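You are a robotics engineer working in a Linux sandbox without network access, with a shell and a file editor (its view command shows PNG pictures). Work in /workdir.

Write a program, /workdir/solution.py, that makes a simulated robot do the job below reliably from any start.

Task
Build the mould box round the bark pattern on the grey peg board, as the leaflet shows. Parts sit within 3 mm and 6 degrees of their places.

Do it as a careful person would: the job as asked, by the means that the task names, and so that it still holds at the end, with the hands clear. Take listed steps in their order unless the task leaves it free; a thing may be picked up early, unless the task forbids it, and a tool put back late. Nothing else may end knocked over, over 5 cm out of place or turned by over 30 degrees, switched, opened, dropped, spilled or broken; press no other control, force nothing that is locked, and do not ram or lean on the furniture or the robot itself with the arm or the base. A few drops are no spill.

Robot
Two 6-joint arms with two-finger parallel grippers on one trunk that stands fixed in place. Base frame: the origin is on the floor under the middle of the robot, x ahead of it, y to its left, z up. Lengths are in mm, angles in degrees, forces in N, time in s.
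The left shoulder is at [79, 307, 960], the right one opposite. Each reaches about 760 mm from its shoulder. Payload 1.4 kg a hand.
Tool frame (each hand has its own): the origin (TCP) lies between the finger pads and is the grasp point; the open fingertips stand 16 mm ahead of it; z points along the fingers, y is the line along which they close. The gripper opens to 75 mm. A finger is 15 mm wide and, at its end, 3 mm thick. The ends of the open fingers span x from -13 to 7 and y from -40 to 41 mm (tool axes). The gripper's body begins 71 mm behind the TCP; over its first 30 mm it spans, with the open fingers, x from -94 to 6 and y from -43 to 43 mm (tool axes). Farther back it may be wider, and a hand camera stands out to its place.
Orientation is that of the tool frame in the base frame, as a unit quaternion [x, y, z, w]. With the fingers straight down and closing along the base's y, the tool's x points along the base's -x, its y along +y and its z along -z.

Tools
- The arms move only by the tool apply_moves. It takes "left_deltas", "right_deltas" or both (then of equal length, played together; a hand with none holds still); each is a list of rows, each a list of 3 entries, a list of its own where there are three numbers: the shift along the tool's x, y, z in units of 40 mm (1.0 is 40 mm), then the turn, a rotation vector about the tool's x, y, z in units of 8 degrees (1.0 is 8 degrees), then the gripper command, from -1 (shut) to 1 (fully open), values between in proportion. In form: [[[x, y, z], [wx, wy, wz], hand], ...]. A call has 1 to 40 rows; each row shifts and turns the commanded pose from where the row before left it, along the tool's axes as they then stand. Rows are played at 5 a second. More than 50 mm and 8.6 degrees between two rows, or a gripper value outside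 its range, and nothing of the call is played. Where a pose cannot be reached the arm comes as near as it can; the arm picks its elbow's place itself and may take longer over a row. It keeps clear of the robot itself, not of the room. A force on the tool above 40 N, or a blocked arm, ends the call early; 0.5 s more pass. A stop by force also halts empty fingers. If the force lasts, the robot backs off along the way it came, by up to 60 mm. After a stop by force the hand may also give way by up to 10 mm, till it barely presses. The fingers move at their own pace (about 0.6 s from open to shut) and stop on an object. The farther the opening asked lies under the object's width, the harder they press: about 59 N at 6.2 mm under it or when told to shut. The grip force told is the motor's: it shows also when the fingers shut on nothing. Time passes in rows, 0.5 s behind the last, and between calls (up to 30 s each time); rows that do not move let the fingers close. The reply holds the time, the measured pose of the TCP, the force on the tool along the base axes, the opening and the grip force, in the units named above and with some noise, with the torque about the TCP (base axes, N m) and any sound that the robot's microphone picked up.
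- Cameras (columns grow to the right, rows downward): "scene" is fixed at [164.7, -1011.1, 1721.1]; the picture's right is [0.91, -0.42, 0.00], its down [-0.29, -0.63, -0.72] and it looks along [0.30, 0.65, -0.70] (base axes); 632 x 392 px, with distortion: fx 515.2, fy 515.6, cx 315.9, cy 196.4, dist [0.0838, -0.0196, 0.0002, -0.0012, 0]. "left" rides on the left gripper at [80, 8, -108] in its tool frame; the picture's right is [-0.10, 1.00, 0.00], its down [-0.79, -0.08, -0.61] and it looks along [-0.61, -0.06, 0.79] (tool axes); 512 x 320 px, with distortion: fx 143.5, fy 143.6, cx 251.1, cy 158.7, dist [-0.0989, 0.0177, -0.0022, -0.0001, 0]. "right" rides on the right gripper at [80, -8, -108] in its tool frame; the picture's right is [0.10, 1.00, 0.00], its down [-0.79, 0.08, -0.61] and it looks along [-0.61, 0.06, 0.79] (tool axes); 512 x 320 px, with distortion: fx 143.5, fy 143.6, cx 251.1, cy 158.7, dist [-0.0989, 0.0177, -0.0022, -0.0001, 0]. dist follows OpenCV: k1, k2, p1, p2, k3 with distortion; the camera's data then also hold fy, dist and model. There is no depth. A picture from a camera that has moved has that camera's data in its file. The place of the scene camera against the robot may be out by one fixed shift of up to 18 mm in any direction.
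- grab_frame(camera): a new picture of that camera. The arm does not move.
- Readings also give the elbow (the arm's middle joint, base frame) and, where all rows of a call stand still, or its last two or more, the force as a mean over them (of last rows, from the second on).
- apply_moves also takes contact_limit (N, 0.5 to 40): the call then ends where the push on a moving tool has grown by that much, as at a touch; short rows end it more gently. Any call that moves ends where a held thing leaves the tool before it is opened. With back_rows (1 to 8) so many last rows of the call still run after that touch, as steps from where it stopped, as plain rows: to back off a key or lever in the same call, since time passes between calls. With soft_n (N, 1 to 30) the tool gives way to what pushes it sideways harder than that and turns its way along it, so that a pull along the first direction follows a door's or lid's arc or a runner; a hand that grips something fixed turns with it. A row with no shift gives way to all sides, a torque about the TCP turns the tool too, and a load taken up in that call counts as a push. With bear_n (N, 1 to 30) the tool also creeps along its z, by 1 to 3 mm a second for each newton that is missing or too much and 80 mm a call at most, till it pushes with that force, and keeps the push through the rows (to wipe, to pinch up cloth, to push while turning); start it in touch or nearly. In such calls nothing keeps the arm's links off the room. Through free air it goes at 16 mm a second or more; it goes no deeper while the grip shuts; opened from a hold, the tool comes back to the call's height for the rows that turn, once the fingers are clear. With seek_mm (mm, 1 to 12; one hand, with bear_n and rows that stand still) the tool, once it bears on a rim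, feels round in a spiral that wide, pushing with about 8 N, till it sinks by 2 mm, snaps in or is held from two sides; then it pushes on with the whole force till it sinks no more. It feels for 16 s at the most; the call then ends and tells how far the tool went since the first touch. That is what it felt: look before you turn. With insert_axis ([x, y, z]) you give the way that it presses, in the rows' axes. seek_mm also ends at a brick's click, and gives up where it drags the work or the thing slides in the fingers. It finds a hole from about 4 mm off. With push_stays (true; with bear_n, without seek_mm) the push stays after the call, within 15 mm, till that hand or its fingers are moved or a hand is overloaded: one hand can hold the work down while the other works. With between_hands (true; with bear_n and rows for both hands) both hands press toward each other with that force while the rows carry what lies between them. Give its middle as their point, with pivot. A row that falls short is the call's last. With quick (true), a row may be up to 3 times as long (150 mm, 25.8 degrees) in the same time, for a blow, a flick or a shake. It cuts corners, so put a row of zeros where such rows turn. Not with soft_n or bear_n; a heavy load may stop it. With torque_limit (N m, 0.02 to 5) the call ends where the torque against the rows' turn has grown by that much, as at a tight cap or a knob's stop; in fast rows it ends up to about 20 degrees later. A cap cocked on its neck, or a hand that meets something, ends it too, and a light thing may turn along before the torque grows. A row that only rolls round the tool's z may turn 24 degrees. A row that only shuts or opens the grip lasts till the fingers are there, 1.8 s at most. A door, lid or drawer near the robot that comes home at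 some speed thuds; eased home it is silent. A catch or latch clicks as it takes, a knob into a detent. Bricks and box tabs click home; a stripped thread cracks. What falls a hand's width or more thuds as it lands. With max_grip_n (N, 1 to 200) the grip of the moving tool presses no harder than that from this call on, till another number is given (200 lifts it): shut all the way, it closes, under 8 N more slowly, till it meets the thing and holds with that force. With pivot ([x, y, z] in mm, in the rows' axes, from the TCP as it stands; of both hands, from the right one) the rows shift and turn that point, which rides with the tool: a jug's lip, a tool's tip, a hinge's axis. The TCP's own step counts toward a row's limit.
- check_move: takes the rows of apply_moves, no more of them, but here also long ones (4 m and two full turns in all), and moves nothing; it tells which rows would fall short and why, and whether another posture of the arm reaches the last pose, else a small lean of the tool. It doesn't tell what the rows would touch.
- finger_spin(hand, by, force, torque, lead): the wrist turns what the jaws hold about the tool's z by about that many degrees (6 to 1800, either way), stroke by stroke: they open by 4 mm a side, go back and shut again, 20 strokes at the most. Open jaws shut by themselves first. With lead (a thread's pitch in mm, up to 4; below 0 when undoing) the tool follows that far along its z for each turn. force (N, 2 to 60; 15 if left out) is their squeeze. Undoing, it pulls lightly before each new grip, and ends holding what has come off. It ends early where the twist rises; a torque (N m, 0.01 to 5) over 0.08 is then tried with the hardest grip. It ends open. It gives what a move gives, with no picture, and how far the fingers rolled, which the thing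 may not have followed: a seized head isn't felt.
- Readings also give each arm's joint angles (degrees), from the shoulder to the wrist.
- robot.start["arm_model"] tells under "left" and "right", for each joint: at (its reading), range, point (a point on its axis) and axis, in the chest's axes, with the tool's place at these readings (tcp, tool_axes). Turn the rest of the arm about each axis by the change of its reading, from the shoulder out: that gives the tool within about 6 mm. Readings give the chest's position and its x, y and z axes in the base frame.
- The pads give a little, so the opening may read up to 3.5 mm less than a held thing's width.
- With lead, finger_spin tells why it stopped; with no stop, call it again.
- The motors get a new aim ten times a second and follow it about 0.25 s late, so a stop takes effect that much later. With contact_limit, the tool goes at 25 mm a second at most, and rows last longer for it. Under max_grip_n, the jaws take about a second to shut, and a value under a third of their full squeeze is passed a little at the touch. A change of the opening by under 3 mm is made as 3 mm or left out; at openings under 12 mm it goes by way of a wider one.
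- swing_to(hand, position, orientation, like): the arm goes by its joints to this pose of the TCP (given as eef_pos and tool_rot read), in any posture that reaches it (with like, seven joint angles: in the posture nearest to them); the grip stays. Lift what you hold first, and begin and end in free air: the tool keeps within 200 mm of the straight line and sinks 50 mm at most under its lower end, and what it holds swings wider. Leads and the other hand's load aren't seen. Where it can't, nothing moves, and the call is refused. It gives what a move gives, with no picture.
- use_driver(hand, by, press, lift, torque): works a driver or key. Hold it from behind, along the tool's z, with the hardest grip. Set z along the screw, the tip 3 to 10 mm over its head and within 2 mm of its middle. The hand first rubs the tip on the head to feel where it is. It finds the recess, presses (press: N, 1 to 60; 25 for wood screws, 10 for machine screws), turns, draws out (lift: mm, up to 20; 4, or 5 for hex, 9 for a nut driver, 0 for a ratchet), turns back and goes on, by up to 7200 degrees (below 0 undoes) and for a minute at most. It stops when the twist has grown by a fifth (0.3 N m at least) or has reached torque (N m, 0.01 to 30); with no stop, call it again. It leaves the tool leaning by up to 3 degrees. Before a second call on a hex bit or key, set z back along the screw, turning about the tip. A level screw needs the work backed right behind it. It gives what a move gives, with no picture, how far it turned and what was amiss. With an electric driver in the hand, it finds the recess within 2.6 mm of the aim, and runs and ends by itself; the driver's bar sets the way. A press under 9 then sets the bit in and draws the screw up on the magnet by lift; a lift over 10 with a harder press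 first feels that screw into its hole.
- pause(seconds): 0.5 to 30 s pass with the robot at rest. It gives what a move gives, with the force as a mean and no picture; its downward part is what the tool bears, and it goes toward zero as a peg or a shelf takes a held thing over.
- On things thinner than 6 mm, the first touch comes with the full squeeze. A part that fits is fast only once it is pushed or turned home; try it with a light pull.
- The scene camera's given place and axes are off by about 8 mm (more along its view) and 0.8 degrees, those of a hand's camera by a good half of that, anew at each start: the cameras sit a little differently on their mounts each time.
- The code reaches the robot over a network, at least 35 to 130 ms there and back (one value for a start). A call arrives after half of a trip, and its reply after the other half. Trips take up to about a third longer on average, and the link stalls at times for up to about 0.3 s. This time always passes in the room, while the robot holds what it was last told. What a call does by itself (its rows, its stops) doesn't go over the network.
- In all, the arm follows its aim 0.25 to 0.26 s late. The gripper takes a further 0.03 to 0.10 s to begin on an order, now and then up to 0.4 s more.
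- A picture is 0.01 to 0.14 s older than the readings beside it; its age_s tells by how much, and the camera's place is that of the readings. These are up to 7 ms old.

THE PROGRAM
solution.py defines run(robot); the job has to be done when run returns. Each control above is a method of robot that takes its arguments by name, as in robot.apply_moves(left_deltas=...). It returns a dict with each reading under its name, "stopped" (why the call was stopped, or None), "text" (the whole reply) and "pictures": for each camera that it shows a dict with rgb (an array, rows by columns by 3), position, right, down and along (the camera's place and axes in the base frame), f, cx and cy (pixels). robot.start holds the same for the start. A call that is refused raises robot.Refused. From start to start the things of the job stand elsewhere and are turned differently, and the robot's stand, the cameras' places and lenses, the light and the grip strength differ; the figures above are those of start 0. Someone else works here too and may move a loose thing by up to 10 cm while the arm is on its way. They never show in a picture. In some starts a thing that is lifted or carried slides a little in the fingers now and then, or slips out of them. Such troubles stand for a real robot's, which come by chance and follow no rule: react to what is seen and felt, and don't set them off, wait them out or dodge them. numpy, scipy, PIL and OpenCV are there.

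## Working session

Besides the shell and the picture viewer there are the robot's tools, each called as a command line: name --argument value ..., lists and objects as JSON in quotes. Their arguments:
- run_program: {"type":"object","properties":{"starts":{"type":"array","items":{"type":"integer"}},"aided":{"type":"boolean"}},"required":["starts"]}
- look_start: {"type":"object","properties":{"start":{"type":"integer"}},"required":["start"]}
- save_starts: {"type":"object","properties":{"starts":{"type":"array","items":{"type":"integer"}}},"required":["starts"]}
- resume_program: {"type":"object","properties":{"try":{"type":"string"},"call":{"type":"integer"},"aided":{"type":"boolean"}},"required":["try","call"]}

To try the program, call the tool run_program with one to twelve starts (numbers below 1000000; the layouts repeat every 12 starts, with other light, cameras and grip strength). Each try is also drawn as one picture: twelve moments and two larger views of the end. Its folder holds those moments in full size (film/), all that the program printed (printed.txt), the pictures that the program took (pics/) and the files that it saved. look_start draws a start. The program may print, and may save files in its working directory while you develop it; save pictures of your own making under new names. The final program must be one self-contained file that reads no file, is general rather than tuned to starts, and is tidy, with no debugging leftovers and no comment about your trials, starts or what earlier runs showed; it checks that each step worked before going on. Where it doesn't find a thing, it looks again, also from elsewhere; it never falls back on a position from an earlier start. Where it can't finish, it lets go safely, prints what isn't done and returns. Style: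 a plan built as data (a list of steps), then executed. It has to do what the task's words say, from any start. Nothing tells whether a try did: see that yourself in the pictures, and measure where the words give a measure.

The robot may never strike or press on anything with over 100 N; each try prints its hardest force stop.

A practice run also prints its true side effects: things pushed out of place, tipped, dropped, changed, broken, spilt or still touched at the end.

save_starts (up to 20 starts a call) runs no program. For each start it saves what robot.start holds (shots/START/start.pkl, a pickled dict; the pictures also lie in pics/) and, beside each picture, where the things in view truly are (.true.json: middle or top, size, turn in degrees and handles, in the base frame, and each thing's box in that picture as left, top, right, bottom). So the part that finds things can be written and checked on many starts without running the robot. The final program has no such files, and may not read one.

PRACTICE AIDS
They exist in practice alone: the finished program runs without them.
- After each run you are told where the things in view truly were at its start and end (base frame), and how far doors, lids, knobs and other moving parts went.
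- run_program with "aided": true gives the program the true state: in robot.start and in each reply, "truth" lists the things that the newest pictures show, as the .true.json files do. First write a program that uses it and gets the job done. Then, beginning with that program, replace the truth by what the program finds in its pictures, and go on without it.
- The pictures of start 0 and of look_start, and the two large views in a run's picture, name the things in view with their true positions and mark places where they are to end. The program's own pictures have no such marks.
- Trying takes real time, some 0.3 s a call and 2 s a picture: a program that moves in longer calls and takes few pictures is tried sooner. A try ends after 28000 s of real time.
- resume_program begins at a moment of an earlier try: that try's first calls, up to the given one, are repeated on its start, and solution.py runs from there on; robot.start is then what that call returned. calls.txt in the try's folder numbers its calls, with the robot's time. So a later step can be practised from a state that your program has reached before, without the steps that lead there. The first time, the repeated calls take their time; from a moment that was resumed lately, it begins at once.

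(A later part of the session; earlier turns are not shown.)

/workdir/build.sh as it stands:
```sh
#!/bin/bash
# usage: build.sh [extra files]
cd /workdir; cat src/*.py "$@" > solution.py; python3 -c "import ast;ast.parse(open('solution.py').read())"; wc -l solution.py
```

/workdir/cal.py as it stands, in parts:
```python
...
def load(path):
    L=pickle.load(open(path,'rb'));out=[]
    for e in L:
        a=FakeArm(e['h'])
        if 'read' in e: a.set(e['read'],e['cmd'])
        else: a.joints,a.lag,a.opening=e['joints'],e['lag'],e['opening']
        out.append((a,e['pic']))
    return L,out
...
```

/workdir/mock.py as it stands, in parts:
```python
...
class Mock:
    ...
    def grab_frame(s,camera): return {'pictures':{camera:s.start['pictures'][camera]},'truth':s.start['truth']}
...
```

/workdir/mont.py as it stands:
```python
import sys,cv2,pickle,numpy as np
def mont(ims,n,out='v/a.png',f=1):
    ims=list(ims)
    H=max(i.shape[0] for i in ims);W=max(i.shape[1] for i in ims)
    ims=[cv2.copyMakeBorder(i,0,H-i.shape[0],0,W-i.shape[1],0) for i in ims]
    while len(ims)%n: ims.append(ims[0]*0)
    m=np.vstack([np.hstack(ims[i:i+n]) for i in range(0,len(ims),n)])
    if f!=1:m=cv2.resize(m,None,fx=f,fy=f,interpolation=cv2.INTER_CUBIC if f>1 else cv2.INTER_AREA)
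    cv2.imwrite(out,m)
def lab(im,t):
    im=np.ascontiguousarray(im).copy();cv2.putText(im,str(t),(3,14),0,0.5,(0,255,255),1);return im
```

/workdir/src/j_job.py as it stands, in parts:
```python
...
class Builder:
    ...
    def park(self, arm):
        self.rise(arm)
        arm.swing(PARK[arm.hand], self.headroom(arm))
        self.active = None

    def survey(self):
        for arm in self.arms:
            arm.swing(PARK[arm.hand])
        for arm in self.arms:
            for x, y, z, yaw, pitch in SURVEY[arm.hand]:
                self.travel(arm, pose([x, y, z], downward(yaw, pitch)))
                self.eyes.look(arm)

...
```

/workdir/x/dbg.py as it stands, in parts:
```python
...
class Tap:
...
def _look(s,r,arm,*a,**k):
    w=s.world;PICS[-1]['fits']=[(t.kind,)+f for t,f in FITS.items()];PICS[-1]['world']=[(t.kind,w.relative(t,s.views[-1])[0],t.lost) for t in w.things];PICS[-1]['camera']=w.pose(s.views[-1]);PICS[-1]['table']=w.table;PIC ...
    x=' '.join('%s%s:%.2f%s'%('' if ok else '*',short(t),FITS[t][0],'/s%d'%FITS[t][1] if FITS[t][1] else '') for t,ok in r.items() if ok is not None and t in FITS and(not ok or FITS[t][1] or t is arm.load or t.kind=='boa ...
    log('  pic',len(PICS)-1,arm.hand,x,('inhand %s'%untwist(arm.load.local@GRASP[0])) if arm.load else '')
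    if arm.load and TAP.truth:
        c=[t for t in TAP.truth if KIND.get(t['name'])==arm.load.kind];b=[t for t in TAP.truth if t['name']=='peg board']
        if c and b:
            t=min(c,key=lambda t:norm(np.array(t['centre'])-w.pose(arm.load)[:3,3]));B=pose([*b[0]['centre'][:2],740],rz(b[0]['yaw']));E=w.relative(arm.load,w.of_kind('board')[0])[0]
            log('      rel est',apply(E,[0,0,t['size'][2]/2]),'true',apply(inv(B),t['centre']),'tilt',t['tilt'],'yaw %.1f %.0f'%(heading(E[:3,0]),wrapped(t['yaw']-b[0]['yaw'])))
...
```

View /workdir/v/b.png

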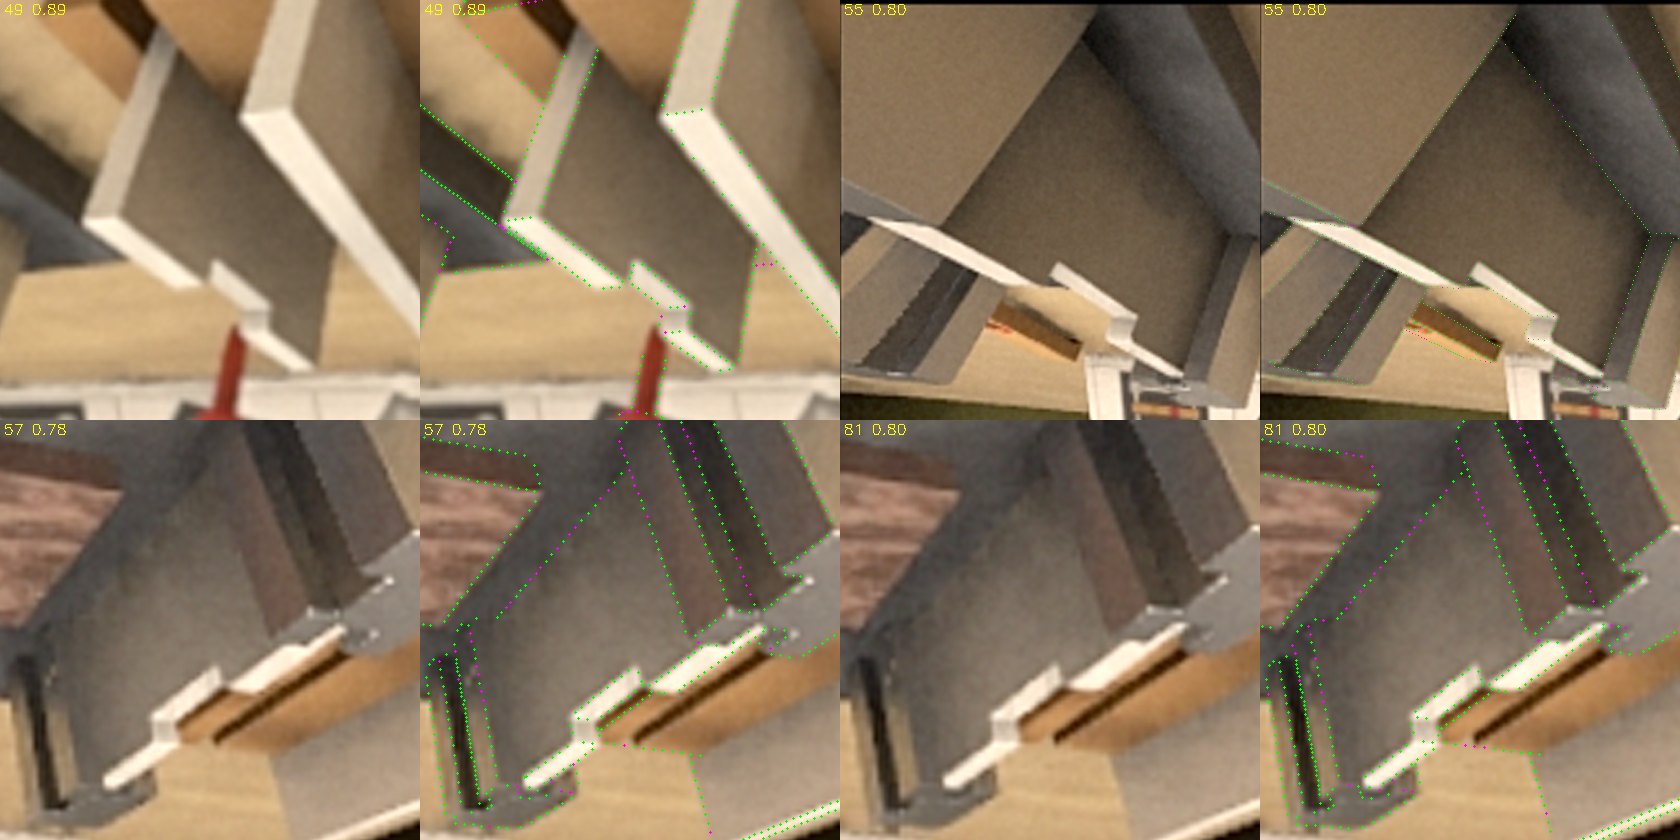

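View /workdir/v/a.png

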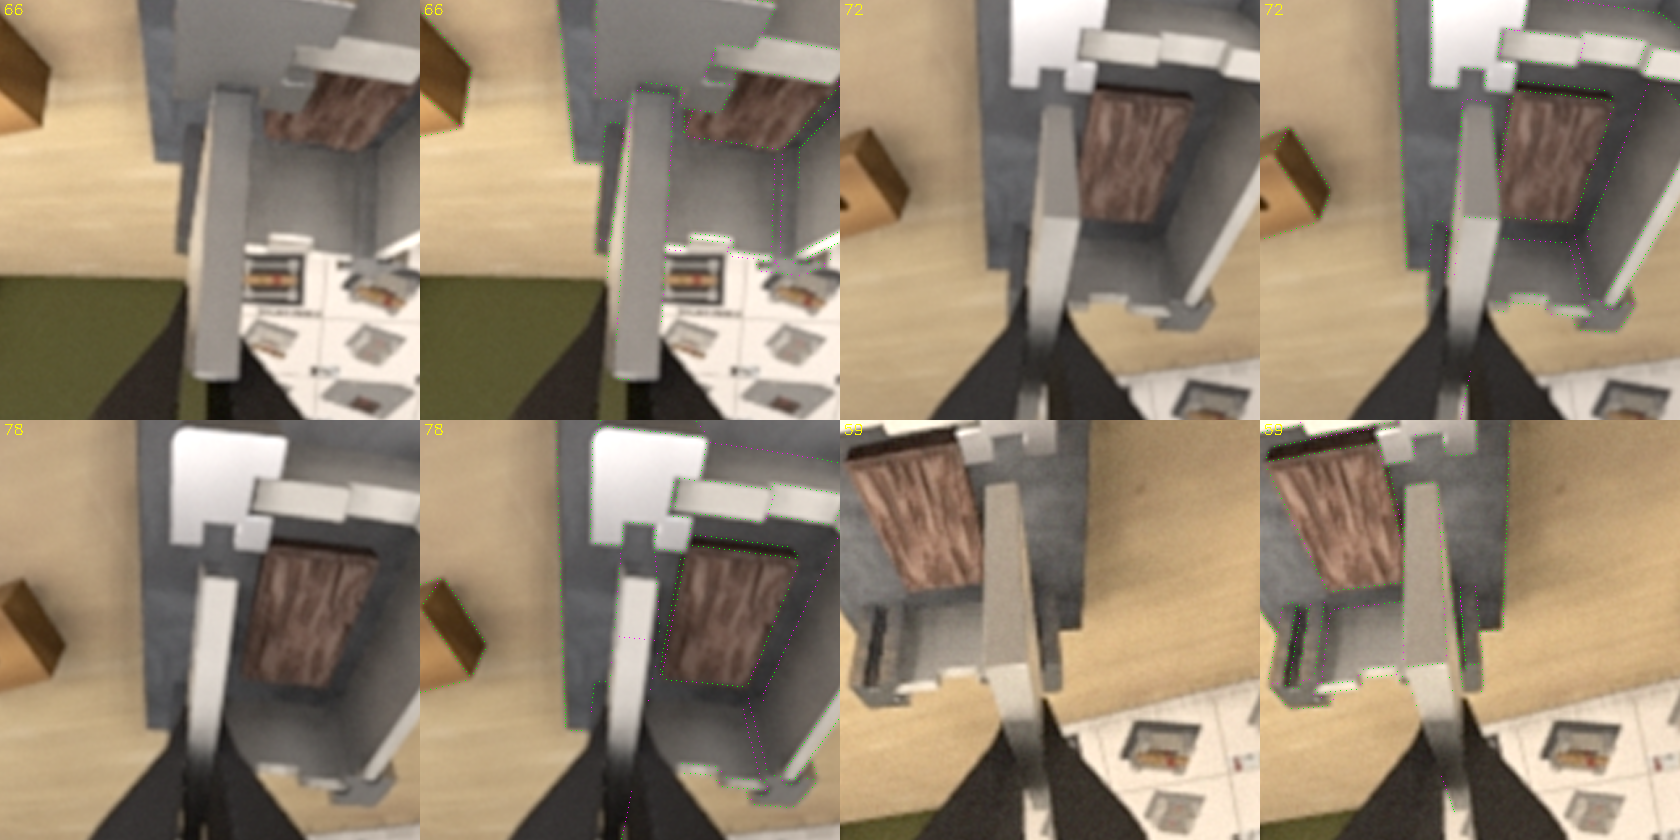

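```bash
cd /workdir && cat dev.py mock.py plan_test.py | cut -c1-260; python3 - <<'E'
import json,glob
for s in range(12):
    seen={}
    for f in glob.glob(f'shots/{s}/**/*.true.json',recursive=True):
        d=json.load(open(f))
        for t in (d if isinstance(d,list) else d.get('things',[])):
            seen[(t['name'],tuple(t['centre']))]=t
    print(s,' | '.join('%s %d,%d,%d y%d'%(k[0].split()[0][:5],*t['centre'],t['yaw']) for k,t in sorted(seen.items()) if k[0] in('sprue pin','vent pin','pin block','wall rack','wooden bridge','bark pattern','corner post')))
    if s<3: print('   others',[(k[0],k[1],t['size']) for k,t in seen.items() if not any(w in k[0] for w in('pin','wall','bridge','bark','post','peg board'))])
E
```

```text
import sys,glob,pickle,time,json
exec(''.join(open(f).read() for f in sorted(glob.glob('/workdir/src/*.py'))))
from mont import mont,lab
np.set_printoptions(precision=2,suppress=True,linewidth=170)
KIND={'peg board':'board','corner post':'post','long mould wall':'long wall','notched mould wall':'notched wall','bark pattern':'pattern','wooden bridge':'bridge','sprue pin':'sprue pin','vent pin':'vent pin','pin block':'pin block','wall rack':'rack'}
def canon(h,j):
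    m=-SIDE[h];return np.array([m*j[0],j[1],j[3],j[4],m*(j[5]-90),m*j[6]])
class FakeArm:
    def __init__(s,h):s.hand=h
    def set(s,r,cmd=None):
        h=s.hand;s.joints=0.5*canon(h,r[h+'_joint angles'])+0.5*inverse(h,pose(r[h+'_eef_pos'],Rotation.from_quat(r[h+'_tool_rot']).as_matrix()))[0]
        s.lag=np.zeros(6) if cmd is None else inverse(h,pose(*cmd))[0]-s.joints;s.opening=r[h+'_gripper_width'];return s
def truth_pose(t): return pose([t['centre'][0],t['centre'][1],t['foot_top_z'][0]],rz(t['yaw']))
def crop(view,fits,size=450,pad=14,gam=0.8):
    uv=np.concatenate([f.points.uv for f in fits]);c=(uv.min(0)+uv.max(0))/2;w=(uv.max(0)-uv.min(0)).max()+pad;k=size/w
    M=np.array([[k,0,size/2-k*c[0]],[0,k,size/2-k*c[1]]]);im=cv2.warpAffine(view.rgb[...,::-1],M,(size,size),flags=cv2.INTER_CUBIC)
    im=np.ascontiguousarray((255*np.clip(im/max(np.percentile(im,99.5),1),0,1)**gam).astype(np.uint8))
    for f in fits:
        for u,w in zip(f.points.uv,f.weights): cv2.circle(im,tuple(int(round(a)) for a in M@[*u,1]),1 if k>3 else 0,(0,255,0) if w>0.3 else (255,0,255),-1)
    return im
def truths(L):
    out={}
    for e in L:
        for t in e['truth'] or []:
            if t['name'] in KIND: out.setdefault((t['name'],tuple(np.round(np.array(t['centre'])/15))),t)
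    return list(out.values())
def table_wood(w,v):
    g=np.stack(np.meshgrid(np.arange(380,700,8.),np.arange(-480,250,8.),[0.]),-1).reshape(-1,3)
    P=apply(w.relative(None,v)[0],g);uv,ok=v.shows(P)
    c=sample(v.rgb,uv[ok][None])[0];wt=1/norm(P[ok])**2
    k=(c[:,0]>1.08*c[:,1])&(c[:,1]>1.15*c[:,2])&(c[:,1]>0.72*c[:,0])
    c=c[k];l=c.sum(1);return np.median(c[l>np.percentile(l,40)],0)
def plot(series,w=520,h=200,lim=None,title=''):
    im=np.full((h,w,3),255,np.uint8);allv=np.concatenate([np.asarray(s,float) for s in series]);lo,hi=lim or (allv.min(),allv.max())
    Y=lambda v:int(h-8-(v-lo)/(hi-lo+1e-9)*(h-16))
    if lo<0<hi: cv2.line(im,(0,Y(0)),(w,Y(0)),(180,180,180),1)
    for s,c in zip(series,[(200,0,0),(0,0,220),(0,150,0),(150,0,150),(0,150,150),(0,0,0)]):
        P=np.array([[int(4+i*(w-8)/max(len(s)-1,1)),Y(v)] for i,v in enumerate(s)],np.int32);cv2.polylines(im,[P],False,c,1,cv2.LINE_AA)
    cv2.putText(im,'%s [%.2f,%.2f]'%(title,lo,hi),(3,12),0,0.4,(0,0,0),1);cv2.rectangle(im,(0,0),(w-1,h-1),(0,0,0));return im
def alltruth(s):
    T=truths([{'truth':json.load(open(f))['things']} for k in (s%12,s%12+12) for f in glob.glob(f'/workdir/shots/{k}/pics/*.true.json')]);U=[]
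    for t in T:
        if not any(u['name']==t['name'] and norm(np.array(u['centre'])-t['centre'])<12 for u in U):U.append(t)
    return U
def truth_world(s):
    w=World()
    for t in alltruth(s): w.add(KIND[t['name']],truth_pose(t),[1]*6)
    if not w.of_kind('rack'):
        P=[w.pose(t) for t in w.of_kind('long wall','notched wall')];w.add('rack',pose([*np.mean([p[:2,3] for p in P],0),740],P[0][:3,:3]@rz(90)),[1]*6)
    if not w.of_kind('pin block'):
        P=w.pose(w.of_kind('vent pin')[0]);w.add('pin block',P@pose([-30,0,-5]),[1]*6)
    return w
import sys,pickle,os
os.makedirs('/tmp/m',exist_ok=True)
exec(open('/workdir/solution.py').read())
class Mock:
    class Refused(Exception):pass
    def __init__(s,n):
        s.start=pickle.load(open(f'/workdir/shots/{n}/start.pkl','rb'));s.q={};s.c={};s.g={h:75. for h in SIDE};s.rng=np.random.default_rng(0);s.n=0
        s.start['truth']=[t for t in __import__('json').load(open(f'/workdir/shots/{n}/pics/000_scene.true.json'))['things']]
        for h in SIDE: s.c[h]=pose(s.start[h+'_eef_pos'],Rotation.from_quat(s.start[h+'_tool_rot']).as_matrix());s.q[h]=inverse(h,s.c[h])[0]
    def reply(s):
        o={'stopped':None,'text':'','pictures':{},'clock':0};s.n+=1
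        for h in SIDE:
            q=s.q[h];m=-SIDE[h];T=forward(h,q)
            o.update({h+'_joint angles':np.round([m*q[0],q[1],0,q[2],q[3],m*q[4]+90,m*q[5]],1),h+'_eef_pos':T[:3,3],h+'_tool_rot':Rotation.from_matrix(T[:3,:3]).as_quat(),h+'_gripper_width':s.g[h],h+'_force':[0,0,0],h+'_grip_force':0})
        return o
    def track(s,h):
        q,sp=inverse(h,s.c[h]);assert sp>-0.01,'unreachable';w=PLAY*s.rng.uniform(.85,1.15,6);s.q[h]=np.clip(s.q[h],q-w,q+w)
    def apply_moves(s,left_deltas=None,right_deltas=None,**k):
        for h,rows in(('left',left_deltas),('right',right_deltas)):
            if rows is None:continue
            assert 1<=len(rows)<=40
            for a,b,g in rows:
                assert norm(np.array(a))*40<=50 and norm(np.array(b))*8<=8.6
                s.c[h]=s.c[h]@twist(np.r_[np.array(a)*40,np.array(b)*8]);s.track(h);s.g[h]=37.5*(g+1)
        return s.reply()
    def swing_to(s,hand,position,orientation,like=None):
        s.c[hand]=pose(position,Rotation.from_quat(orientation).as_matrix());s.track(hand);return s.reply()
    def grab_frame(s,camera): return {'pictures':{camera:s.start['pictures'][camera]},'truth':s.start['truth']}
os.chdir('/tmp/m');m=Mock(int(sys.argv[1]) if len(sys.argv)>1 else 0);run(m);print('calls',m.n)
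from dev import *
for s in map(int,sys.argv[1:] or range(12)):
    w=truth_world(s);B=w.of_kind('board')[0];out=[];t0=time.time()
    for st in PLAN:
        seats=[w.pose(B)@x for x in st.seats]
        for n in range(3*len(seats)):
            p=Planner(w,lambda P:P[:,0]>320);things=[t for t in w.of_kind(st.kind) if t.parent is not B]
            if not things or not seats: break
            try: m=p.next_move(things,seats)
            except Failure as e: out.append(st.kind+' FAIL');break
            G=PARTS[st.kind].grasps[m.grasp];tl=m.target@G
            out.append('%s%s%s%.0f/%.1f'%(st.kind[0],m.hand[0].upper(),'*' if m.seat is None else '',np.degrees(np.arctan2(-tl[2,0],-tl[2,2])),m.cost))
            w.put(m.thing,m.target,[1]*6,None if m.seat is None else B);seats=[x for x in seats if x is not m.seat]
    print(s,' '.join(out),'%.0fs'%(time.time()-t0))
0 bark 410,51,749 y124 | corne 414,-518,773 y-83 | corne 657,-135,773 y-63 | corne 685,-340,773 y-38 | corne 764,-420,773 y170 | sprue 698,-235,774 y170 | vent 501,-403,779 y-109 | woode 397,-391,750 y78
   others [('silicone beaker', (465.0, 440.0, 918.0), [57.0, 57.0, 80.0]), ('air filter', (465.0, 365.0, 896.0), [19.0, 19.0, 36.0]), ('blue pump valve', (555.0, 380.0, 905.0), [27.0, 27.0, 54.0])]
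1 bark 362,95,749 y1 | corne 487,-411,773 y166 | corne 584,-526,773 y-52 | corne 626,-71,773 y148 | corne 628,-299,773 y-12 | sprue 384,-519,774 y142 | vent 381,-416,779 y-85 | woode 308,-470,750 y-100
   others [('silicone beaker', (365.0, 440.0, 918.0), [57.0, 57.0, 80.0]), ('air filter', (365.0, 365.0, 896.0), [19.0, 19.0, 36.0]), ('blue pump valve', (455.0, 380.0, 905.0), [27.0, 27.0, 54.0])]
2 bark 401,202,749 y-30 | corne 432,-270,773 y6 | corne 438,-215,773 y77 | corne 565,-116,773 y34 | corne 686,-115,773 y-30 | sprue 693,-214,774 y131 | vent 550,-252,779 y-79 | woode 354,-262,750 y67
   others [('silicone beaker', (416.0, 640.0, 918.0), [57.0, 57.0, 80.0]), ('small slotted disc', (436.0, -515.0, 752.0), [91.0, 92.0, 24.0]), ('large slotted disc', (441.0, -645.0, 752.0), [111.0, 112.0, 24.0])]
3 bark 421,227,749 y175 | corne 337,-133,773 y45 | corne 581,-403,773 y-100 | corne 621,-148,773 y70 | corne 641,-213,773 y-37 | pin 434,-311,758 y-95 | sprue 675,-26,774 y11 | vent 431,-340,779 y-95 | wall 539,147,750 y-89 | woode 619,-276,750 y171
4 bark 388,286,749 y76 | corne 467,-7,773 y67 | corne 521,-331,773 y121 | corne 640,-259,773 y49 | corne 752,-262,773 y-56 | sprue 553,-174,774 y-82 | vent 416,-152,779 y-85 | woode 667,-92,750 y178
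5 bark 389,258,749 y174 | corne 365,-182,773 y72 | corne 585,-497,773 y-87 | corne 641,-315,773 y-87 | corne 694,-126,773 y43 | pin 407,-304,758 y-118 | sprue 700,-269,774 y179 | vent 393,-331,779 y-118 | wall 536,150,750 y-96 | woode 497,-417,750 y-176
6 bark 538,347,749 y-8 | corne 406,-212,773 y-150 | corne 410,-130,773 y157 | corne 670,-329,773 y-98 | corne 686,-413,773 y-132 | sprue 587,-240,774 y104 | vent 490,-286,779 y-125 | wall 551,194,750 y-99 | woode 561,-431,750 y-8
7 bark 428,249,749 y176 | corne 426,-120,773 y-38 | corne 527,-129,773 y44 | corne 599,-372,773 y-171 | corne 636,-78,773 y-147 | pin 418,-251,758 y-96 | sprue 644,-131,774 y131 | vent 415,-281,779 y-96 | woode 532,-247,750 y73
8 bark 525,-210,749 y-19 | corne 534,-459,773 y117 | corne 538,-351,773 y-141 | corne 546,-27,773 y52 | corne 553,-285,773 y13 | sprue 501,-515,774 y86 | vent 408,-454,779 y-81 | woode 305,-404,750 y72
9 bark 338,68,749 y-97 | corne 300,-214,773 y-6 | corne 364,-498,773 y139 | corne 416,-557,773 y21 | corne 595,-338,773 y169 | sprue 322,-153,774 y-129 | vent 424,-402,779 y-87 | woode 287,-349,750 y90
10 bark 381,18,749 y39 | corne 262,-196,773 y47 | corne 405,-492,773 y55 | corne 549,-313,773 y144 | corne 554,-187,773 y57 | sprue 537,-135,774 y118 | vent 501,-451,779 y-70 | woode 338,-438,750 y85
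11 bark 371,185,749 y170 | corne 553,-344,773 y-100 | corne 612,-387,773 y-119 | corne 644,-244,773 y-11 | corne 694,-491,773 y154 | sprue 322,-352,774 y163 | vent 483,-411,779 y-93 | woode 274,-85,750 y76
```

```bash
cd /workdir && cat > x/survey.py <<'E'


def run(robot):
    global TAP
    TAP=Tap(robot);b=Builder(TAP)
    b.survey();b.park(b.active)
    o=TAP.grab_frame(camera='scene');pickle.dump((o['pictures']['scene'],o.get('truth'),robot.start.get('truth')),open('scene.pkl','wb'))
    pickle.dump(PICS,open('pics.pkl','wb'))
E
sed -i "s/w.relative(arm.load,w.of_kind('board')\[0\])/w.relative(arm.load,w.of_kind('board')[0])/" x/dbg.py; ./build.sh x/dbg.py x/survey.py && python3 mock.py 0
```

```text
1497 solution.py
calls 36
```

run_program --starts '[24,25,26,27,28,29,30,31,32,33,34,35]' --aided true

```text
start 24: the program ran to its end; ended at 62 s after 51 calls; force stops 0; side effects: none; picture: runs/015_start24/film.png
truly, at the start (base frame, mm): peg board middle [482.0, -165.0, 762.0], turned 96.0 degrees; corner post middle [685.0, -340.0, 773.0], turned -38.0 degrees; corner post middle [657.0, -135.0, 773.0], turned -63.0 degrees; corner post middle [764.0, -420.0, 773.0], turned 170.0 degrees; corner post middle [414.0, -518.0, 773.0], turned -83.0 degrees; long mould wall middle [561.0, 221.0, 777.0], turned -2.0 degrees; notched mould wall middle [559.0, 171.0, 777.0], turned -2.0 degrees; long mould wall middle [558.0, 121.0, 777.0], turned -2.0 degrees; notched mould wall middle [556.0, 71.0, 777.0], turned -2.0 degrees; bark pattern middle [410.0, 51.0, 749.0], turned 124.0 degrees; wooden bridge middle [397.0, -391.0, 750.0], turned 78.0 degrees; sprue pin middle [698.0, -235.0, 774.0], turned 170.0 degrees; vent pin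 middle [501.0, -403.0, 779.0], turned -109.0 degrees; silicone beaker middle [465.0, 440.0, 918.0], turned -90.0 degrees; air filter middle [465.0, 365.0, 896.0], turned -90.0 degrees; blue pump valve middle [555.0, 380.0, 905.0], turned -90.0 degrees
truly, at the end (base frame, mm): peg board middle [482.0, -165.0, 762.0], turned 96.0 degrees; corner post middle [685.0, -340.0, 773.0], turned -38.0 degrees; corner post middle [657.0, -135.0, 773.0], turned -63.0 degrees; corner post middle [764.0, -420.0, 773.0], turned 170.0 degrees; corner post middle [414.0, -518.0, 773.0], turned -83.0 degrees; long mould wall middle [561.0, 221.0, 777.0], turned -2.0 degrees; notched mould wall middle [559.0, 171.0, 777.0], turned -2.0 degrees; long mould wall middle [558.0, 121.0, 777.0], turned -2.0 degrees; notched mould wall middle [556.0, 71.0, 777.0], turned -2.0 degrees; bark pattern middle [410.0, 51.0, 749.0], turned 124.0 degrees; wooden bridge middle [397.0, -391.0, 750.0], turned 78.0 degrees; sprue pin middle [698.0, -235.0, 774.0], turned 170.0 degrees; vent pin middle [501.0, -403.0, 779.0], turned -109.0 degrees; air filter middle [465.0, 365.0, 896.0], turned -90.0 degrees; silicone beaker middle [465.0, 440.0, 918.0], turned -90.0 degrees; blue pump valve middle [555.0, 380.0, 905.0], turned -90.0 degrees

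start 25: the program ran to its end; ended at 66 s after 51 calls; force stops 0; side effects: none; picture: runs/015_start25/film.png
truly, at the start (base frame, mm): peg board middle [389.0, -177.0, 762.0], turned -16.0 degrees; corner post middle [487.0, -411.0, 773.0], turned 166.0 degrees; corner post middle [584.0, -526.0, 773.0], turned -52.0 degrees; corner post middle [626.0, -71.0, 773.0], turned 148.0 degrees; corner post middle [628.0, -299.0, 773.0], turned -12.0 degrees; long mould wall middle [545.0, 205.0, 777.0], turned 5.0 degrees; notched mould wall middle [550.0, 155.0, 777.0], turned 5.0 degrees; long mould wall middle [554.0, 105.0, 777.0], turned 5.0 degrees; notched mould wall middle [559.0, 55.0, 777.0], turned 5.0 degrees; bark pattern middle [362.0, 95.0, 749.0], turned 1.0 degrees; wooden bridge middle [308.0, -470.0, 750.0], turned -100.0 degrees; sprue pin middle [384.0, -519.0, 774.0], turned 142.0 degrees; vent pin middle [381.0, -416.0, 779.0], turned -85.0 degrees; silicone beaker middle [365.0, 440.0, 918.0], turned -90.0 degrees; air filter middle [365.0, 365.0, 896.0], turned -90.0 degrees; blue pump valve middle [455.0, 380.0, 905.0], turned -90.0 degrees
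truly, at the end (base frame, mm): peg board middle [389.0, -177.0, 762.0], turned -16.0 degrees; corner post middle [487.0, -411.0, 773.0], turned 166.0 degrees; corner post middle [584.0, -526.0, 773.0], turned -52.0 degrees; corner post middle [626.0, -71.0, 773.0], turned 148.0 degrees; corner post middle [628.0, -299.0, 773.0], turned -12.0 degrees; long mould wall middle [545.0, 205.0, 777.0], turned 5.0 degrees; notched mould wall middle [550.0, 155.0, 777.0], turned 5.0 degrees; long mould wall middle [554.0, 105.0, 777.0], turned 5.0 degrees; notched mould wall middle [559.0, 55.0, 777.0], turned 5.0 degrees; bark pattern middle [362.0, 95.0, 749.0], turned 1.0 degrees; wooden bridge middle [308.0, -470.0, 750.0], turned -100.0 degrees; sprue pin middle [384.0, -519.0, 774.0], turned 142.0 degrees; vent pin middle [381.0, -416.0, 779.0], turned -85.0 degrees; air filter middle [365.0, 365.0, 896.0], turned -90.0 degrees; silicone beaker middle [365.0, 440.0, 918.0], turned -90.0 degrees; blue pump valve middle [455.0, 380.0, 905.0], turned -90.0 degrees

start 26: the program ran to its end; ended at 65 s after 51 calls; force stops 0; side effects: none; picture: runs/015_start26/film.png
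truly, at the start (base frame, mm): peg board middle [523.0, 39.0, 762.0], turned 176.0 degrees; corner post middle [565.0, -116.0, 773.0], turned 34.0 degrees; corner post middle [438.0, -215.0, 773.0], turned 77.0 degrees; corner post middle [432.0, -270.0, 773.0], turned 6.0 degrees; corner post middle [686.0, -115.0, 773.0], turned -30.0 degrees; long mould wall middle [628.0, 363.0, 777.0], turned -24.0 degrees; notched mould wall middle [607.0, 317.0, 777.0], turned -24.0 degrees; long mould wall middle [586.0, 272.0, 777.0], turned -24.0 degrees; notched mould wall middle [566.0, 226.0, 777.0], turned -24.0 degrees; bark pattern middle [401.0, 202.0, 749.0], turned -30.0 degrees; wooden bridge middle [354.0, -262.0, 750.0], turned 67.0 degrees; sprue pin middle [693.0, -214.0, 774.0], turned 131.0 degrees; vent pin middle [550.0, -252.0, 779.0], turned -79.0 degrees; silicone beaker middle [416.0, 640.0, 918.0], turned -90.0 degrees; small slotted disc middle [436.0, -515.0, 752.0], turned -73.0 degrees; large slotted disc middle [441.0, -645.0, 752.0], turned -90.0 degrees
truly, at the end (base frame, mm): peg board middle [523.0, 39.0, 762.0], turned 176.0 degrees; corner post middle [565.0, -116.0, 773.0], turned 34.0 degrees; corner post middle [438.0, -215.0, 773.0], turned 77.0 degrees; corner post middle [432.0, -270.0, 773.0], turned 6.0 degrees; corner post middle [686.0, -115.0, 773.0], turned -30.0 degrees; long mould wall middle [628.0, 363.0, 777.0], turned -24.0 degrees; notched mould wall middle [607.0, 317.0, 777.0], turned -24.0 degrees; long mould wall middle [586.0, 272.0, 777.0], turned -24.0 degrees; notched mould wall middle [566.0, 226.0, 777.0], turned -24.0 degrees; bark pattern middle [401.0, 202.0, 749.0], turned -30.0 degrees; wooden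 bridge middle [354.0, -262.0, 750.0], turned 67.0 degrees; sprue pin middle [693.0, -214.0, 774.0], turned 131.0 degrees; vent pin middle [550.0, -252.0, 779.0], turned -79.0 degrees; air filter middle [416.0, 565.0, 896.0], turned -90.0 degrees; small slotted disc middle [436.0, -515.0, 752.0], turned -73.0 degrees; silicone beaker middle [416.0, 640.0, 918.0], turned -90.0 degrees

start 27: the program ran to its end; ended at 63 s after 51 calls; force stops 0; side effects: none; picture: runs/015_start27/film.png
truly, at the start (base frame, mm): peg board middle [496.0, -110.0, 762.0], turned -89.0 degrees; corner post middle [621.0, -148.0, 773.0], turned 70.0 degrees; corner post middle [581.0, -403.0, 773.0], turned -100.0 degrees; corner post middle [337.0, -133.0, 773.0], turned 45.0 degrees; corner post middle [641.0, -213.0, 773.0], turned -37.0 degrees; long mould wall middle [538.0, 222.0, 777.0], turned 1.0 degrees; notched mould wall middle [539.0, 172.0, 777.0], turned 1.0 degrees; long mould wall middle [539.0, 122.0, 777.0], turned 1.0 degrees; notched mould wall middle [540.0, 72.0, 777.0], turned 1.0 degrees; bark pattern middle [421.0, 227.0, 749.0], turned 175.0 degrees; wooden bridge middle [619.0, -276.0, 750.0], turned 171.0 degrees; sprue pin middle [675.0, -26.0, 774.0], turned 11.0 degrees; vent pin middle [431.0, -340.0, 779.0], turned -95.0 degrees; air filter middle [415.0, 415.0, 896.0], turned -90.0 degrees; silicone beaker middle [415.0, 490.0, 918.0], turned -90.0 degrees; blue pump valve middle [505.0, 430.0, 905.0], turned -90.0 degrees
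truly, at the end (base frame, mm): peg board middle [496.0, -110.0, 762.0], turned -89.0 degrees; corner post middle [621.0, -148.0, 773.0], turned 70.0 degrees; corner post middle [581.0, -403.0, 773.0], turned -100.0 degrees; corner post middle [337.0, -133.0, 773.0], turned 45.0 degrees; corner post middle [641.0, -213.0, 773.0], turned -37.0 degrees; long mould wall middle [538.0, 222.0, 777.0], turned 1.0 degrees; notched mould wall middle [539.0, 172.0, 777.0], turned 1.0 degrees; long mould wall middle [539.0, 122.0, 777.0], turned 1.0 degrees; notched mould wall middle [540.0, 72.0, 777.0], turned 1.0 degrees; bark pattern middle [421.0, 227.0, 749.0], turned 175.0 degrees; wooden bridge middle [619.0, -276.0, 750.0], turned 171.0 degrees; sprue pin middle [675.0, -26.0, 774.0], turned 11.0 degrees; vent pin middle [431.0, -340.0, 779.0], turned -95.0 degrees; air filter middle [415.0, 415.0, 896.0], turned -90.0 degrees; silicone beaker middle [415.0, 490.0, 918.0], turned -90.0 degrees; blue pump valve middle [505.0, 430.0, 905.0], turned -90.0 degrees

start 28: the program ran to its end; ended at 64 s after 51 calls; force stops 0; side effects: none; picture: runs/015_start28/film.png
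truly, at the start (base frame, mm): peg board middle [627.0, 35.0, 762.0], turned 5.0 degrees; corner post middle [640.0, -259.0, 773.0], turned 49.0 degrees; corner post middle [467.0, -7.0, 773.0], turned 67.0 degrees; corner post middle [521.0, -331.0, 773.0], turned 121.0 degrees; corner post middle [752.0, -262.0, 773.0], turned -56.0 degrees; long mould wall middle [586.0, 332.0, 777.0], turned -25.0 degrees; notched mould wall middle [565.0, 287.0, 777.0], turned -25.0 degrees; long mould wall middle [544.0, 241.0, 777.0], turned -25.0 degrees; notched mould wall middle [523.0, 196.0, 777.0], turned -25.0 degrees; bark pattern middle [388.0, 286.0, 749.0], turned 76.0 degrees; wooden bridge middle [667.0, -92.0, 750.0], turned 178.0 degrees; sprue pin middle [553.0, -174.0, 774.0], turned -82.0 degrees; vent pin middle [416.0, -152.0, 779.0], turned -85.0 degrees; air filter middle [466.0, 565.0, 896.0], turned -90.0 degrees; silicone beaker middle [466.0, 640.0, 918.0], turned -90.0 degrees; blue pump valve middle [556.0, 580.0, 905.0], turned -90.0 degrees
truly, at the end (base frame, mm): peg board middle [627.0, 35.0, 762.0], turned 5.0 degrees; corner post middle [640.0, -259.0, 773.0], turned 49.0 degrees; corner post middle [467.0, -7.0, 773.0], turned 67.0 degrees; corner post middle [521.0, -331.0, 773.0], turned 121.0 degrees; corner post middle [752.0, -262.0, 773.0], turned -56.0 degrees; long mould wall middle [586.0, 332.0, 777.0], turned -25.0 degrees; notched mould wall middle [565.0, 287.0, 777.0], turned -25.0 degrees; long mould wall middle [544.0, 241.0, 777.0], turned -25.0 degrees; notched mould wall middle [523.0, 196.0, 777.0], turned -25.0 degrees; bark pattern middle [388.0, 286.0, 749.0], turned 76.0 degrees; wooden bridge middle [667.0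, -92.0, 750.0], turned 178.0 degrees; sprue pin middle [553.0, -174.0, 774.0], turned -82.0 degrees; vent pin middle [416.0, -152.0, 779.0], turned -85.0 degrees; air filter middle [466.0, 565.0, 896.0], turned -90.0 degrees; silicone beaker middle [466.0, 640.0, 918.0], turned -90.0 degrees; small slotted disc middle [486.0, -515.0, 752.0], turned -73.0 degrees

start 29: the program ran to its end; ended at 64 s after 51 calls; force stops 0; side effects: none; picture: runs/015_start29/film.png
truly, at the start (base frame, mm): peg board middle [507.0, -82.0, 762.0], turned -84.0 degrees; corner post middle [365.0, -182.0, 773.0], turned 72.0 degrees; corner post middle [585.0, -497.0, 773.0], turned -87.0 degrees; corner post middle [694.0, -126.0, 773.0], turned 43.0 degrees; corner post middle [641.0, -315.0, 773.0], turned -87.0 degrees; long mould wall middle [544.0, 224.0, 777.0], turned -6.0 degrees; notched mould wall middle [539.0, 175.0, 777.0], turned -6.0 degrees; long mould wall middle [534.0, 125.0, 777.0], turned -6.0 degrees; notched mould wall middle [528.0, 75.0, 777.0], turned -6.0 degrees; bark pattern middle [389.0, 258.0, 749.0], turned 174.0 degrees; wooden bridge middle [497.0, -417.0, 750.0], turned -176.0 degrees; sprue pin middle [700.0, -269.0, 774.0], turned 179.0 degrees; vent pin middle [393.0, -331.0, 779.0], turned -118.0 degrees; silicone beaker middle [415.0, 490.0, 918.0], turned -90.0 degrees; air filter middle [415.0, 415.0, 896.0], turned -90.0 degrees; blue pump valve middle [505.0, 430.0, 905.0], turned -90.0 degrees
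truly, at the end (base frame, mm): peg board middle [507.0, -82.0, 762.0], turned -84.0 degrees; corner post middle [365.0, -182.0, 773.0], turned 72.0 degrees; corner post middle [585.0, -497.0, 773.0], turned -87.0 degrees; corner post middle [694.0, -126.0, 773.0], turned 43.0 degrees; corner post middle [641.0, -315.0, 773.0], turned -87.0 degrees; long mould wall middle [544.0, 224.0, 777.0], turned -6.0 degrees; notched mould wall middle [539.0, 175.0, 777.0], turned -6.0 degrees; long mould wall middle [534.0, 125.0, 777.0], turned -6.0 degrees; notched mould wall middle [528.0, 75.0, 777.0], turned -6.0 degrees; bark pattern middle [389.0, 258.0, 749.0], turned 174.0 degrees; wooden bridge middle [497.0, -417.0, 750.0], turned -176.0 degrees; sprue pin middle [700.0, -269.0, 774.0], turned 179.0 degrees; air filter middle [415.0, 415.0, 896.0], turned -90.0 degrees; silicone beaker middle [415.0, 490.0, 918.0], turned -90.0 degrees; blue pump valve middle [505.0, 430.0, 905.0], turned -90.0 degrees; red vent valve middle [505.0, 510.0, 905.0], turned -90.0 degrees

start 30: the program ran to its end; ended at 65 s after 51 calls; force stops 0; side effects: none; picture: runs/015_start30/film.png
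truly, at the start (base frame, mm): peg board middle [576.0, -49.0, 762.0], turned -77.0 degrees; corner post middle [406.0, -212.0, 773.0], turned -150.0 degrees; corner post middle [670.0, -329.0, 773.0], turned -98.0 degrees; corner post middle [410.0, -130.0, 773.0], turned 157.0 degrees; corner post middle [686.0, -413.0, 773.0], turned -132.0 degrees; long mould wall middle [562.0, 268.0, 777.0], turned -9.0 degrees; notched mould wall middle [555.0, 218.0, 777.0], turned -9.0 degrees; long mould wall middle [547.0, 169.0, 777.0], turned -9.0 degrees; notched mould wall middle [540.0, 119.0, 777.0], turned -9.0 degrees; bark pattern middle [538.0, 347.0, 749.0], turned -8.0 degrees; wooden bridge middle [561.0, -431.0, 750.0], turned -8.0 degrees; sprue pin middle [587.0, -240.0, 774.0], turned 104.0 degrees; vent pin middle [490.0, -286.0, 779.0], turned -125.0 degrees; air filter middle [465.0, 465.0, 896.0], turned -90.0 degrees; silicone beaker middle [466.0, 540.0, 918.0], turned -90.0 degrees; blue pump valve middle [555.0, 480.0, 905.0], turned -90.0 degrees
truly, at the end (base frame, mm): peg board middle [576.0, -49.0, 762.0], turned -77.0 degrees; corner post middle [406.0, -212.0, 773.0], turned -150.0 degrees; corner post middle [670.0, -329.0, 773.0], turned -98.0 degrees; corner post middle [410.0, -130.0, 773.0], turned 157.0 degrees; corner post middle [686.0, -413.0, 773.0], turned -132.0 degrees; long mould wall middle [562.0, 268.0, 777.0], turned -9.0 degrees; notched mould wall middle [555.0, 218.0, 777.0], turned -9.0 degrees; long mould wall middle [547.0, 169.0, 777.0], turned -9.0 degrees; notched mould wall middle [540.0, 119.0, 777.0], turned -9.0 degrees; bark pattern middle [538.0, 347.0, 749.0], turned -8.0 degrees; wooden bridge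 middle [561.0, -431.0, 750.0], turned -8.0 degrees; sprue pin middle [587.0, -240.0, 774.0], turned 104.0 degrees; vent pin middle [490.0, -286.0, 779.0], turned -125.0 degrees; air filter middle [465.0, 465.0, 896.0], turned -90.0 degrees; silicone beaker middle [466.0, 540.0, 918.0], turned -90.0 degrees; blue pump valve middle [555.0, 480.0, 905.0], turned -90.0 degrees

start 31: the program ran to its end; ended at 63 s after 51 calls; force stops 0; side effects: none; picture: runs/015_start31/film.png
truly, at the start (base frame, mm): peg board middle [503.0, 24.0, 762.0], turned -92.0 degrees; corner post middle [527.0, -129.0, 773.0], turned 44.0 degrees; corner post middle [598.0, -372.0, 773.0], turned -171.0 degrees; corner post middle [636.0, -78.0, 773.0], turned -147.0 degrees; corner post middle [426.0, -120.0, 773.0], turned -38.0 degrees; long mould wall middle [581.0, 338.0, 777.0], turned -9.0 degrees; notched mould wall middle [573.0, 288.0, 777.0], turned -9.0 degrees; long mould wall middle [565.0, 239.0, 777.0], turned -9.0 degrees; notched mould wall middle [556.0, 190.0, 777.0], turned -9.0 degrees; bark pattern middle [428.0, 249.0, 749.0], turned 176.0 degrees; wooden bridge middle [532.0, -248.0, 750.0], turned 73.0 degrees; sprue pin middle [644.0, -131.0, 774.0], turned 131.0 degrees; vent pin middle [415.0, -281.0, 779.0], turned -96.0 degrees; small slotted disc middle [436.0, -565.0, 752.0], turned -73.0 degrees; pin block middle [418.0, -251.0, 758.0], turned -96.0 degrees; wall rack middle [569.0, 264.0, 750.0], turned -99.0 degrees
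truly, at the end (base frame, mm): peg board middle [503.0, 24.0, 762.0], turned -92.0 degrees; corner post middle [527.0, -129.0, 773.0], turned 44.0 degrees; corner post middle [598.0, -372.0, 773.0], turned -171.0 degrees; corner post middle [636.0, -78.0, 773.0], turned -147.0 degrees; corner post middle [426.0, -120.0, 773.0], turned -38.0 degrees; long mould wall middle [581.0, 338.0, 777.0], turned -9.0 degrees; notched mould wall middle [573.0, 288.0, 777.0], turned -9.0 degrees; long mould wall middle [565.0, 239.0, 777.0], turned -9.0 degrees; notched mould wall middle [556.0, 190.0, 777.0], turned -9.0 degrees; bark pattern middle [428.0, 249.0, 749.0], turned 176.0 degrees; wooden bridge middle [532.0, -248.0, 750.0], turned 73.0 degrees; sprue pin middle [644.0, -131.0, 774.0], turned 131.0 degrees; vent pin middle [415.0, -281.0, 779.0], turned -96.0 degrees; air filter middle [416.0, 515.0, 896.0], turned -90.0 degrees; silicone beaker middle [416.0, 590.0, 918.0], turned -90.0 degrees; blue pump valve middle [506.0, 530.0, 905.0], turned -90.0 degrees

start 32: the program ran to its end; ended at 65 s after 51 calls; force stops 0; side effects: none; picture: runs/015_start32/film.png
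truly, at the start (base frame, mm): peg board middle [359.0, -168.0, 762.0], turned -80.0 degrees; corner post middle [553.0, -285.0, 773.0], turned 13.0 degrees; corner post middle [534.0, -459.0, 773.0], turned 117.0 degrees; corner post middle [546.0, -27.0, 773.0], turned 52.0 degrees; corner post middle [538.0, -351.0, 773.0], turned -141.0 degrees; long mould wall middle [536.0, 214.0, 777.0], turned -5.0 degrees; notched mould wall middle [531.0, 164.0, 777.0], turned -5.0 degrees; long mould wall middle [526.0, 114.0, 777.0], turned -5.0 degrees; notched mould wall middle [522.0, 64.0, 777.0], turned -5.0 degrees; bark pattern middle [525.0, -210.0, 749.0], turned -19.0 degrees; wooden bridge middle [305.0, -404.0, 750.0], turned 72.0 degrees; sprue pin middle [501.0, -515.0, 774.0], turned 86.0 degrees; vent pin middle [408.0, -454.0, 779.0], turned -81.0 degrees; silicone beaker middle [365.0, 440.0, 918.0], turned -90.0 degrees; air filter middle [365.0, 365.0, 896.0], turned -90.0 degrees; blue pump valve middle [455.0, 380.0, 905.0], turned -90.0 degrees
truly, at the end (base frame, mm): peg board middle [359.0, -168.0, 762.0], turned -80.0 degrees; corner post middle [553.0, -285.0, 773.0], turned 13.0 degrees; corner post middle [534.0, -459.0, 773.0], turned 117.0 degrees; corner post middle [546.0, -27.0, 773.0], turned 52.0 degrees; corner post middle [538.0, -351.0, 773.0], turned -141.0 degrees; long mould wall middle [536.0, 214.0, 777.0], turned -5.0 degrees; notched mould wall middle [531.0, 164.0, 777.0], turned -5.0 degrees; long mould wall middle [526.0, 114.0, 777.0], turned -5.0 degrees; notched mould wall middle [522.0, 64.0, 777.0], turned -5.0 degrees; bark pattern middle [525.0, -210.0, 749.0], turned -19.0 degrees; wooden bridge middle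 [305.0, -404.0, 750.0], turned 72.0 degrees; sprue pin middle [501.0, -515.0, 774.0], turned 86.0 degrees; vent pin middle [408.0, -454.0, 779.0], turned -81.0 degrees; air filter middle [365.0, 365.0, 896.0], turned -90.0 degrees; silicone beaker middle [365.0, 440.0, 918.0], turned -90.0 degrees; blue pump valve middle [455.0, 380.0, 905.0], turned -90.0 degrees

start 33: the program ran to its end; ended at 67 s after 51 calls; force stops 0; side effects: none; picture: runs/015_start33/film.png
truly, at the start (base frame, mm): peg board middle [495.0, -148.0, 762.0], turned -27.0 degrees; corner post middle [364.0, -498.0, 773.0], turned 139.0 degrees; corner post middle [416.0, -557.0, 773.0], turned 21.0 degrees; corner post middle [300.0, -214.0, 773.0], turned -6.0 degrees; corner post middle [595.0, -338.0, 773.0], turned 169.0 degrees; long mould wall middle [589.0, 170.0, 777.0], turned -38.0 degrees; notched mould wall middle [558.0, 131.0, 777.0], turned -38.0 degrees; long mould wall middle [527.0, 92.0, 777.0], turned -38.0 degrees; notched mould wall middle [496.0, 53.0, 777.0], turned -38.0 degrees; bark pattern middle [338.0, 68.0, 749.0], turned -97.0 degrees; wooden bridge middle [287.0, -349.0, 750.0], turned 90.0 degrees; sprue pin middle [322.0, -153.0, 774.0], turned -129.0 degrees; vent pin middle [424.0, -402.0, 779.0], turned -87.0 degrees; silicone beaker middle [365.0, 440.0, 918.0], turned -90.0 degrees; air filter middle [365.0, 365.0, 896.0], turned -90.0 degrees; blue pump valve middle [455.0, 380.0, 905.0], turned -90.0 degrees
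truly, at the end (base frame, mm): peg board middle [495.0, -148.0, 762.0], turned -27.0 degrees; corner post middle [364.0, -498.0, 773.0], turned 139.0 degrees; corner post middle [416.0, -557.0, 773.0], turned 21.0 degrees; corner post middle [300.0, -214.0, 773.0], turned -6.0 degrees; corner post middle [595.0, -338.0, 773.0], turned 169.0 degrees; long mould wall middle [589.0, 170.0, 777.0], turned -38.0 degrees; notched mould wall middle [558.0, 131.0, 777.0], turned -38.0 degrees; long mould wall middle [527.0, 92.0, 777.0], turned -38.0 degrees; notched mould wall middle [496.0, 53.0, 777.0], turned -38.0 degrees; bark pattern middle [338.0, 68.0, 749.0], turned -97.0 degrees; wooden bridge middle [287.0, -349.0, 750.0], turned 90.0 degrees; sprue pin middle [322.0, -153.0, 774.0], turned -129.0 degrees; vent pin middle [424.0, -402.0, 779.0], turned -87.0 degrees; air filter middle [365.0, 365.0, 896.0], turned -90.0 degrees; silicone beaker middle [365.0, 440.0, 918.0], turned -90.0 degrees; blue pump valve middle [455.0, 380.0, 905.0], turned -90.0 degrees

start 34: the program ran to its end; ended at 64 s after 51 calls; force stops 0; side effects: none; picture: runs/015_start34/film.png
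truly, at the start (base frame, mm): peg board middle [406.0, -167.0, 762.0], turned -82.0 degrees; corner post middle [262.0, -196.0, 773.0], turned 47.0 degrees; corner post middle [405.0, -492.0, 773.0], turned 55.0 degrees; corner post middle [554.0, -187.0, 773.0], turned 57.0 degrees; corner post middle [549.0, -313.0, 773.0], turned 144.0 degrees; long mould wall middle [520.0, 146.0, 777.0], turned -4.0 degrees; notched mould wall middle [517.0, 96.0, 777.0], turned -4.0 degrees; long mould wall middle [514.0, 47.0, 777.0], turned -4.0 degrees; notched mould wall middle [511.0, -3.0, 777.0], turned -4.0 degrees; bark pattern middle [381.0, 18.0, 749.0], turned 39.0 degrees; wooden bridge middle [338.0, -438.0, 750.0], turned 85.0 degrees; sprue pin middle [537.0, -135.0, 774.0], turned 118.0 degrees; vent pin middle [501.0, -451.0, 779.0], turned -70.0 degrees; silicone beaker middle [365.0, 440.0, 918.0], turned -90.0 degrees; air filter middle [365.0, 365.0, 896.0], turned -90.0 degrees; blue pump valve middle [455.0, 380.0, 905.0], turned -90.0 degrees
truly, at the end (base frame, mm): peg board middle [406.0, -167.0, 762.0], turned -82.0 degrees; corner post middle [262.0, -196.0, 773.0], turned 47.0 degrees; corner post middle [405.0, -492.0, 773.0], turned 55.0 degrees; corner post middle [554.0, -187.0, 773.0], turned 57.0 degrees; corner post middle [549.0, -313.0, 773.0], turned 144.0 degrees; long mould wall middle [520.0, 146.0, 777.0], turned -4.0 degrees; notched mould wall middle [517.0, 96.0, 777.0], turned -4.0 degrees; long mould wall middle [514.0, 47.0, 777.0], turned -4.0 degrees; notched mould wall middle [511.0, -3.0, 777.0], turned -4.0 degrees; bark pattern middle [381.0, 18.0, 749.0], turned 39.0 degrees; wooden bridge middle [338.0, -438.0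, 750.0], turned 85.0 degrees; sprue pin middle [537.0, -135.0, 774.0], turned 118.0 degrees; vent pin middle [501.0, -451.0, 779.0], turned -70.0 degrees; air filter middle [365.0, 365.0, 896.0], turned -90.0 degrees; silicone beaker middle [365.0, 440.0, 918.0], turned -90.0 degrees; blue pump valve middle [455.0, 380.0, 905.0], turned -90.0 degrees

start 35: the program ran to its end; ended at 63 s after 51 calls; force stops 0; side effects: none; picture: runs/015_start35/film.png
truly, at the start (base frame, mm): peg board middle [468.0, -152.0, 762.0], turned -65.0 degrees; corner post middle [553.0, -344.0, 773.0], turned -100.0 degrees; corner post middle [612.0, -387.0, 773.0], turned -119.0 degrees; corner post middle [694.0, -491.0, 773.0], turned 154.0 degrees; corner post middle [644.0, -244.0, 773.0], turned -11.0 degrees; long mould wall middle [512.0, 176.0, 777.0], turned -1.0 degrees; notched mould wall middle [510.0, 126.0, 777.0], turned -1.0 degrees; long mould wall middle [509.0, 76.0, 777.0], turned -1.0 degrees; notched mould wall middle [508.0, 26.0, 777.0], turned -1.0 degrees; bark pattern middle [371.0, 185.0, 749.0], turned 170.0 degrees; wooden bridge middle [274.0, -85.0, 750.0], turned 76.0 degrees; sprue pin middle [322.0, -352.0, 774.0], turned 163.0 degrees; vent pin middle [483.0, -411.0, 779.0], turned -93.0 degrees; silicone beaker middle [365.0, 440.0, 918.0], turned -90.0 degrees; air filter middle [365.0, 365.0, 896.0], turned -90.0 degrees; blue pump valve middle [455.0, 380.0, 905.0], turned -90.0 degrees
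truly, at the end (base frame, mm): peg board middle [468.0, -152.0, 762.0], turned -65.0 degrees; corner post middle [553.0, -344.0, 773.0], turned -100.0 degrees; corner post middle [612.0, -387.0, 773.0], turned -119.0 degrees; corner post middle [694.0, -491.0, 773.0], turned 154.0 degrees; corner post middle [644.0, -244.0, 773.0], turned -11.0 degrees; long mould wall middle [512.0, 176.0, 777.0], turned -1.0 degrees; notched mould wall middle [510.0, 126.0, 777.0], turned -1.0 degrees; long mould wall middle [509.0, 76.0, 777.0], turned -1.0 degrees; notched mould wall middle [508.0, 26.0, 777.0], turned -1.0 degrees; bark pattern middle [371.0, 185.0, 749.0], turned 170.0 degrees; wooden bridge middle [274.0, -85.0, 750.0], turned 76.0 degrees; sprue pin middle [322.0, -352.0, 774.0], turned 163.0 degrees; vent pin middle [483.0, -411.0, 779.0], turned -93.0 degrees; air filter middle [365.0, 365.0, 896.0], turned -90.0 degrees; silicone beaker middle [365.0, 440.0, 918.0], turned -90.0 degrees; blue pump valve middle [455.0, 380.0, 905.0], turned -90.0 degrees
```

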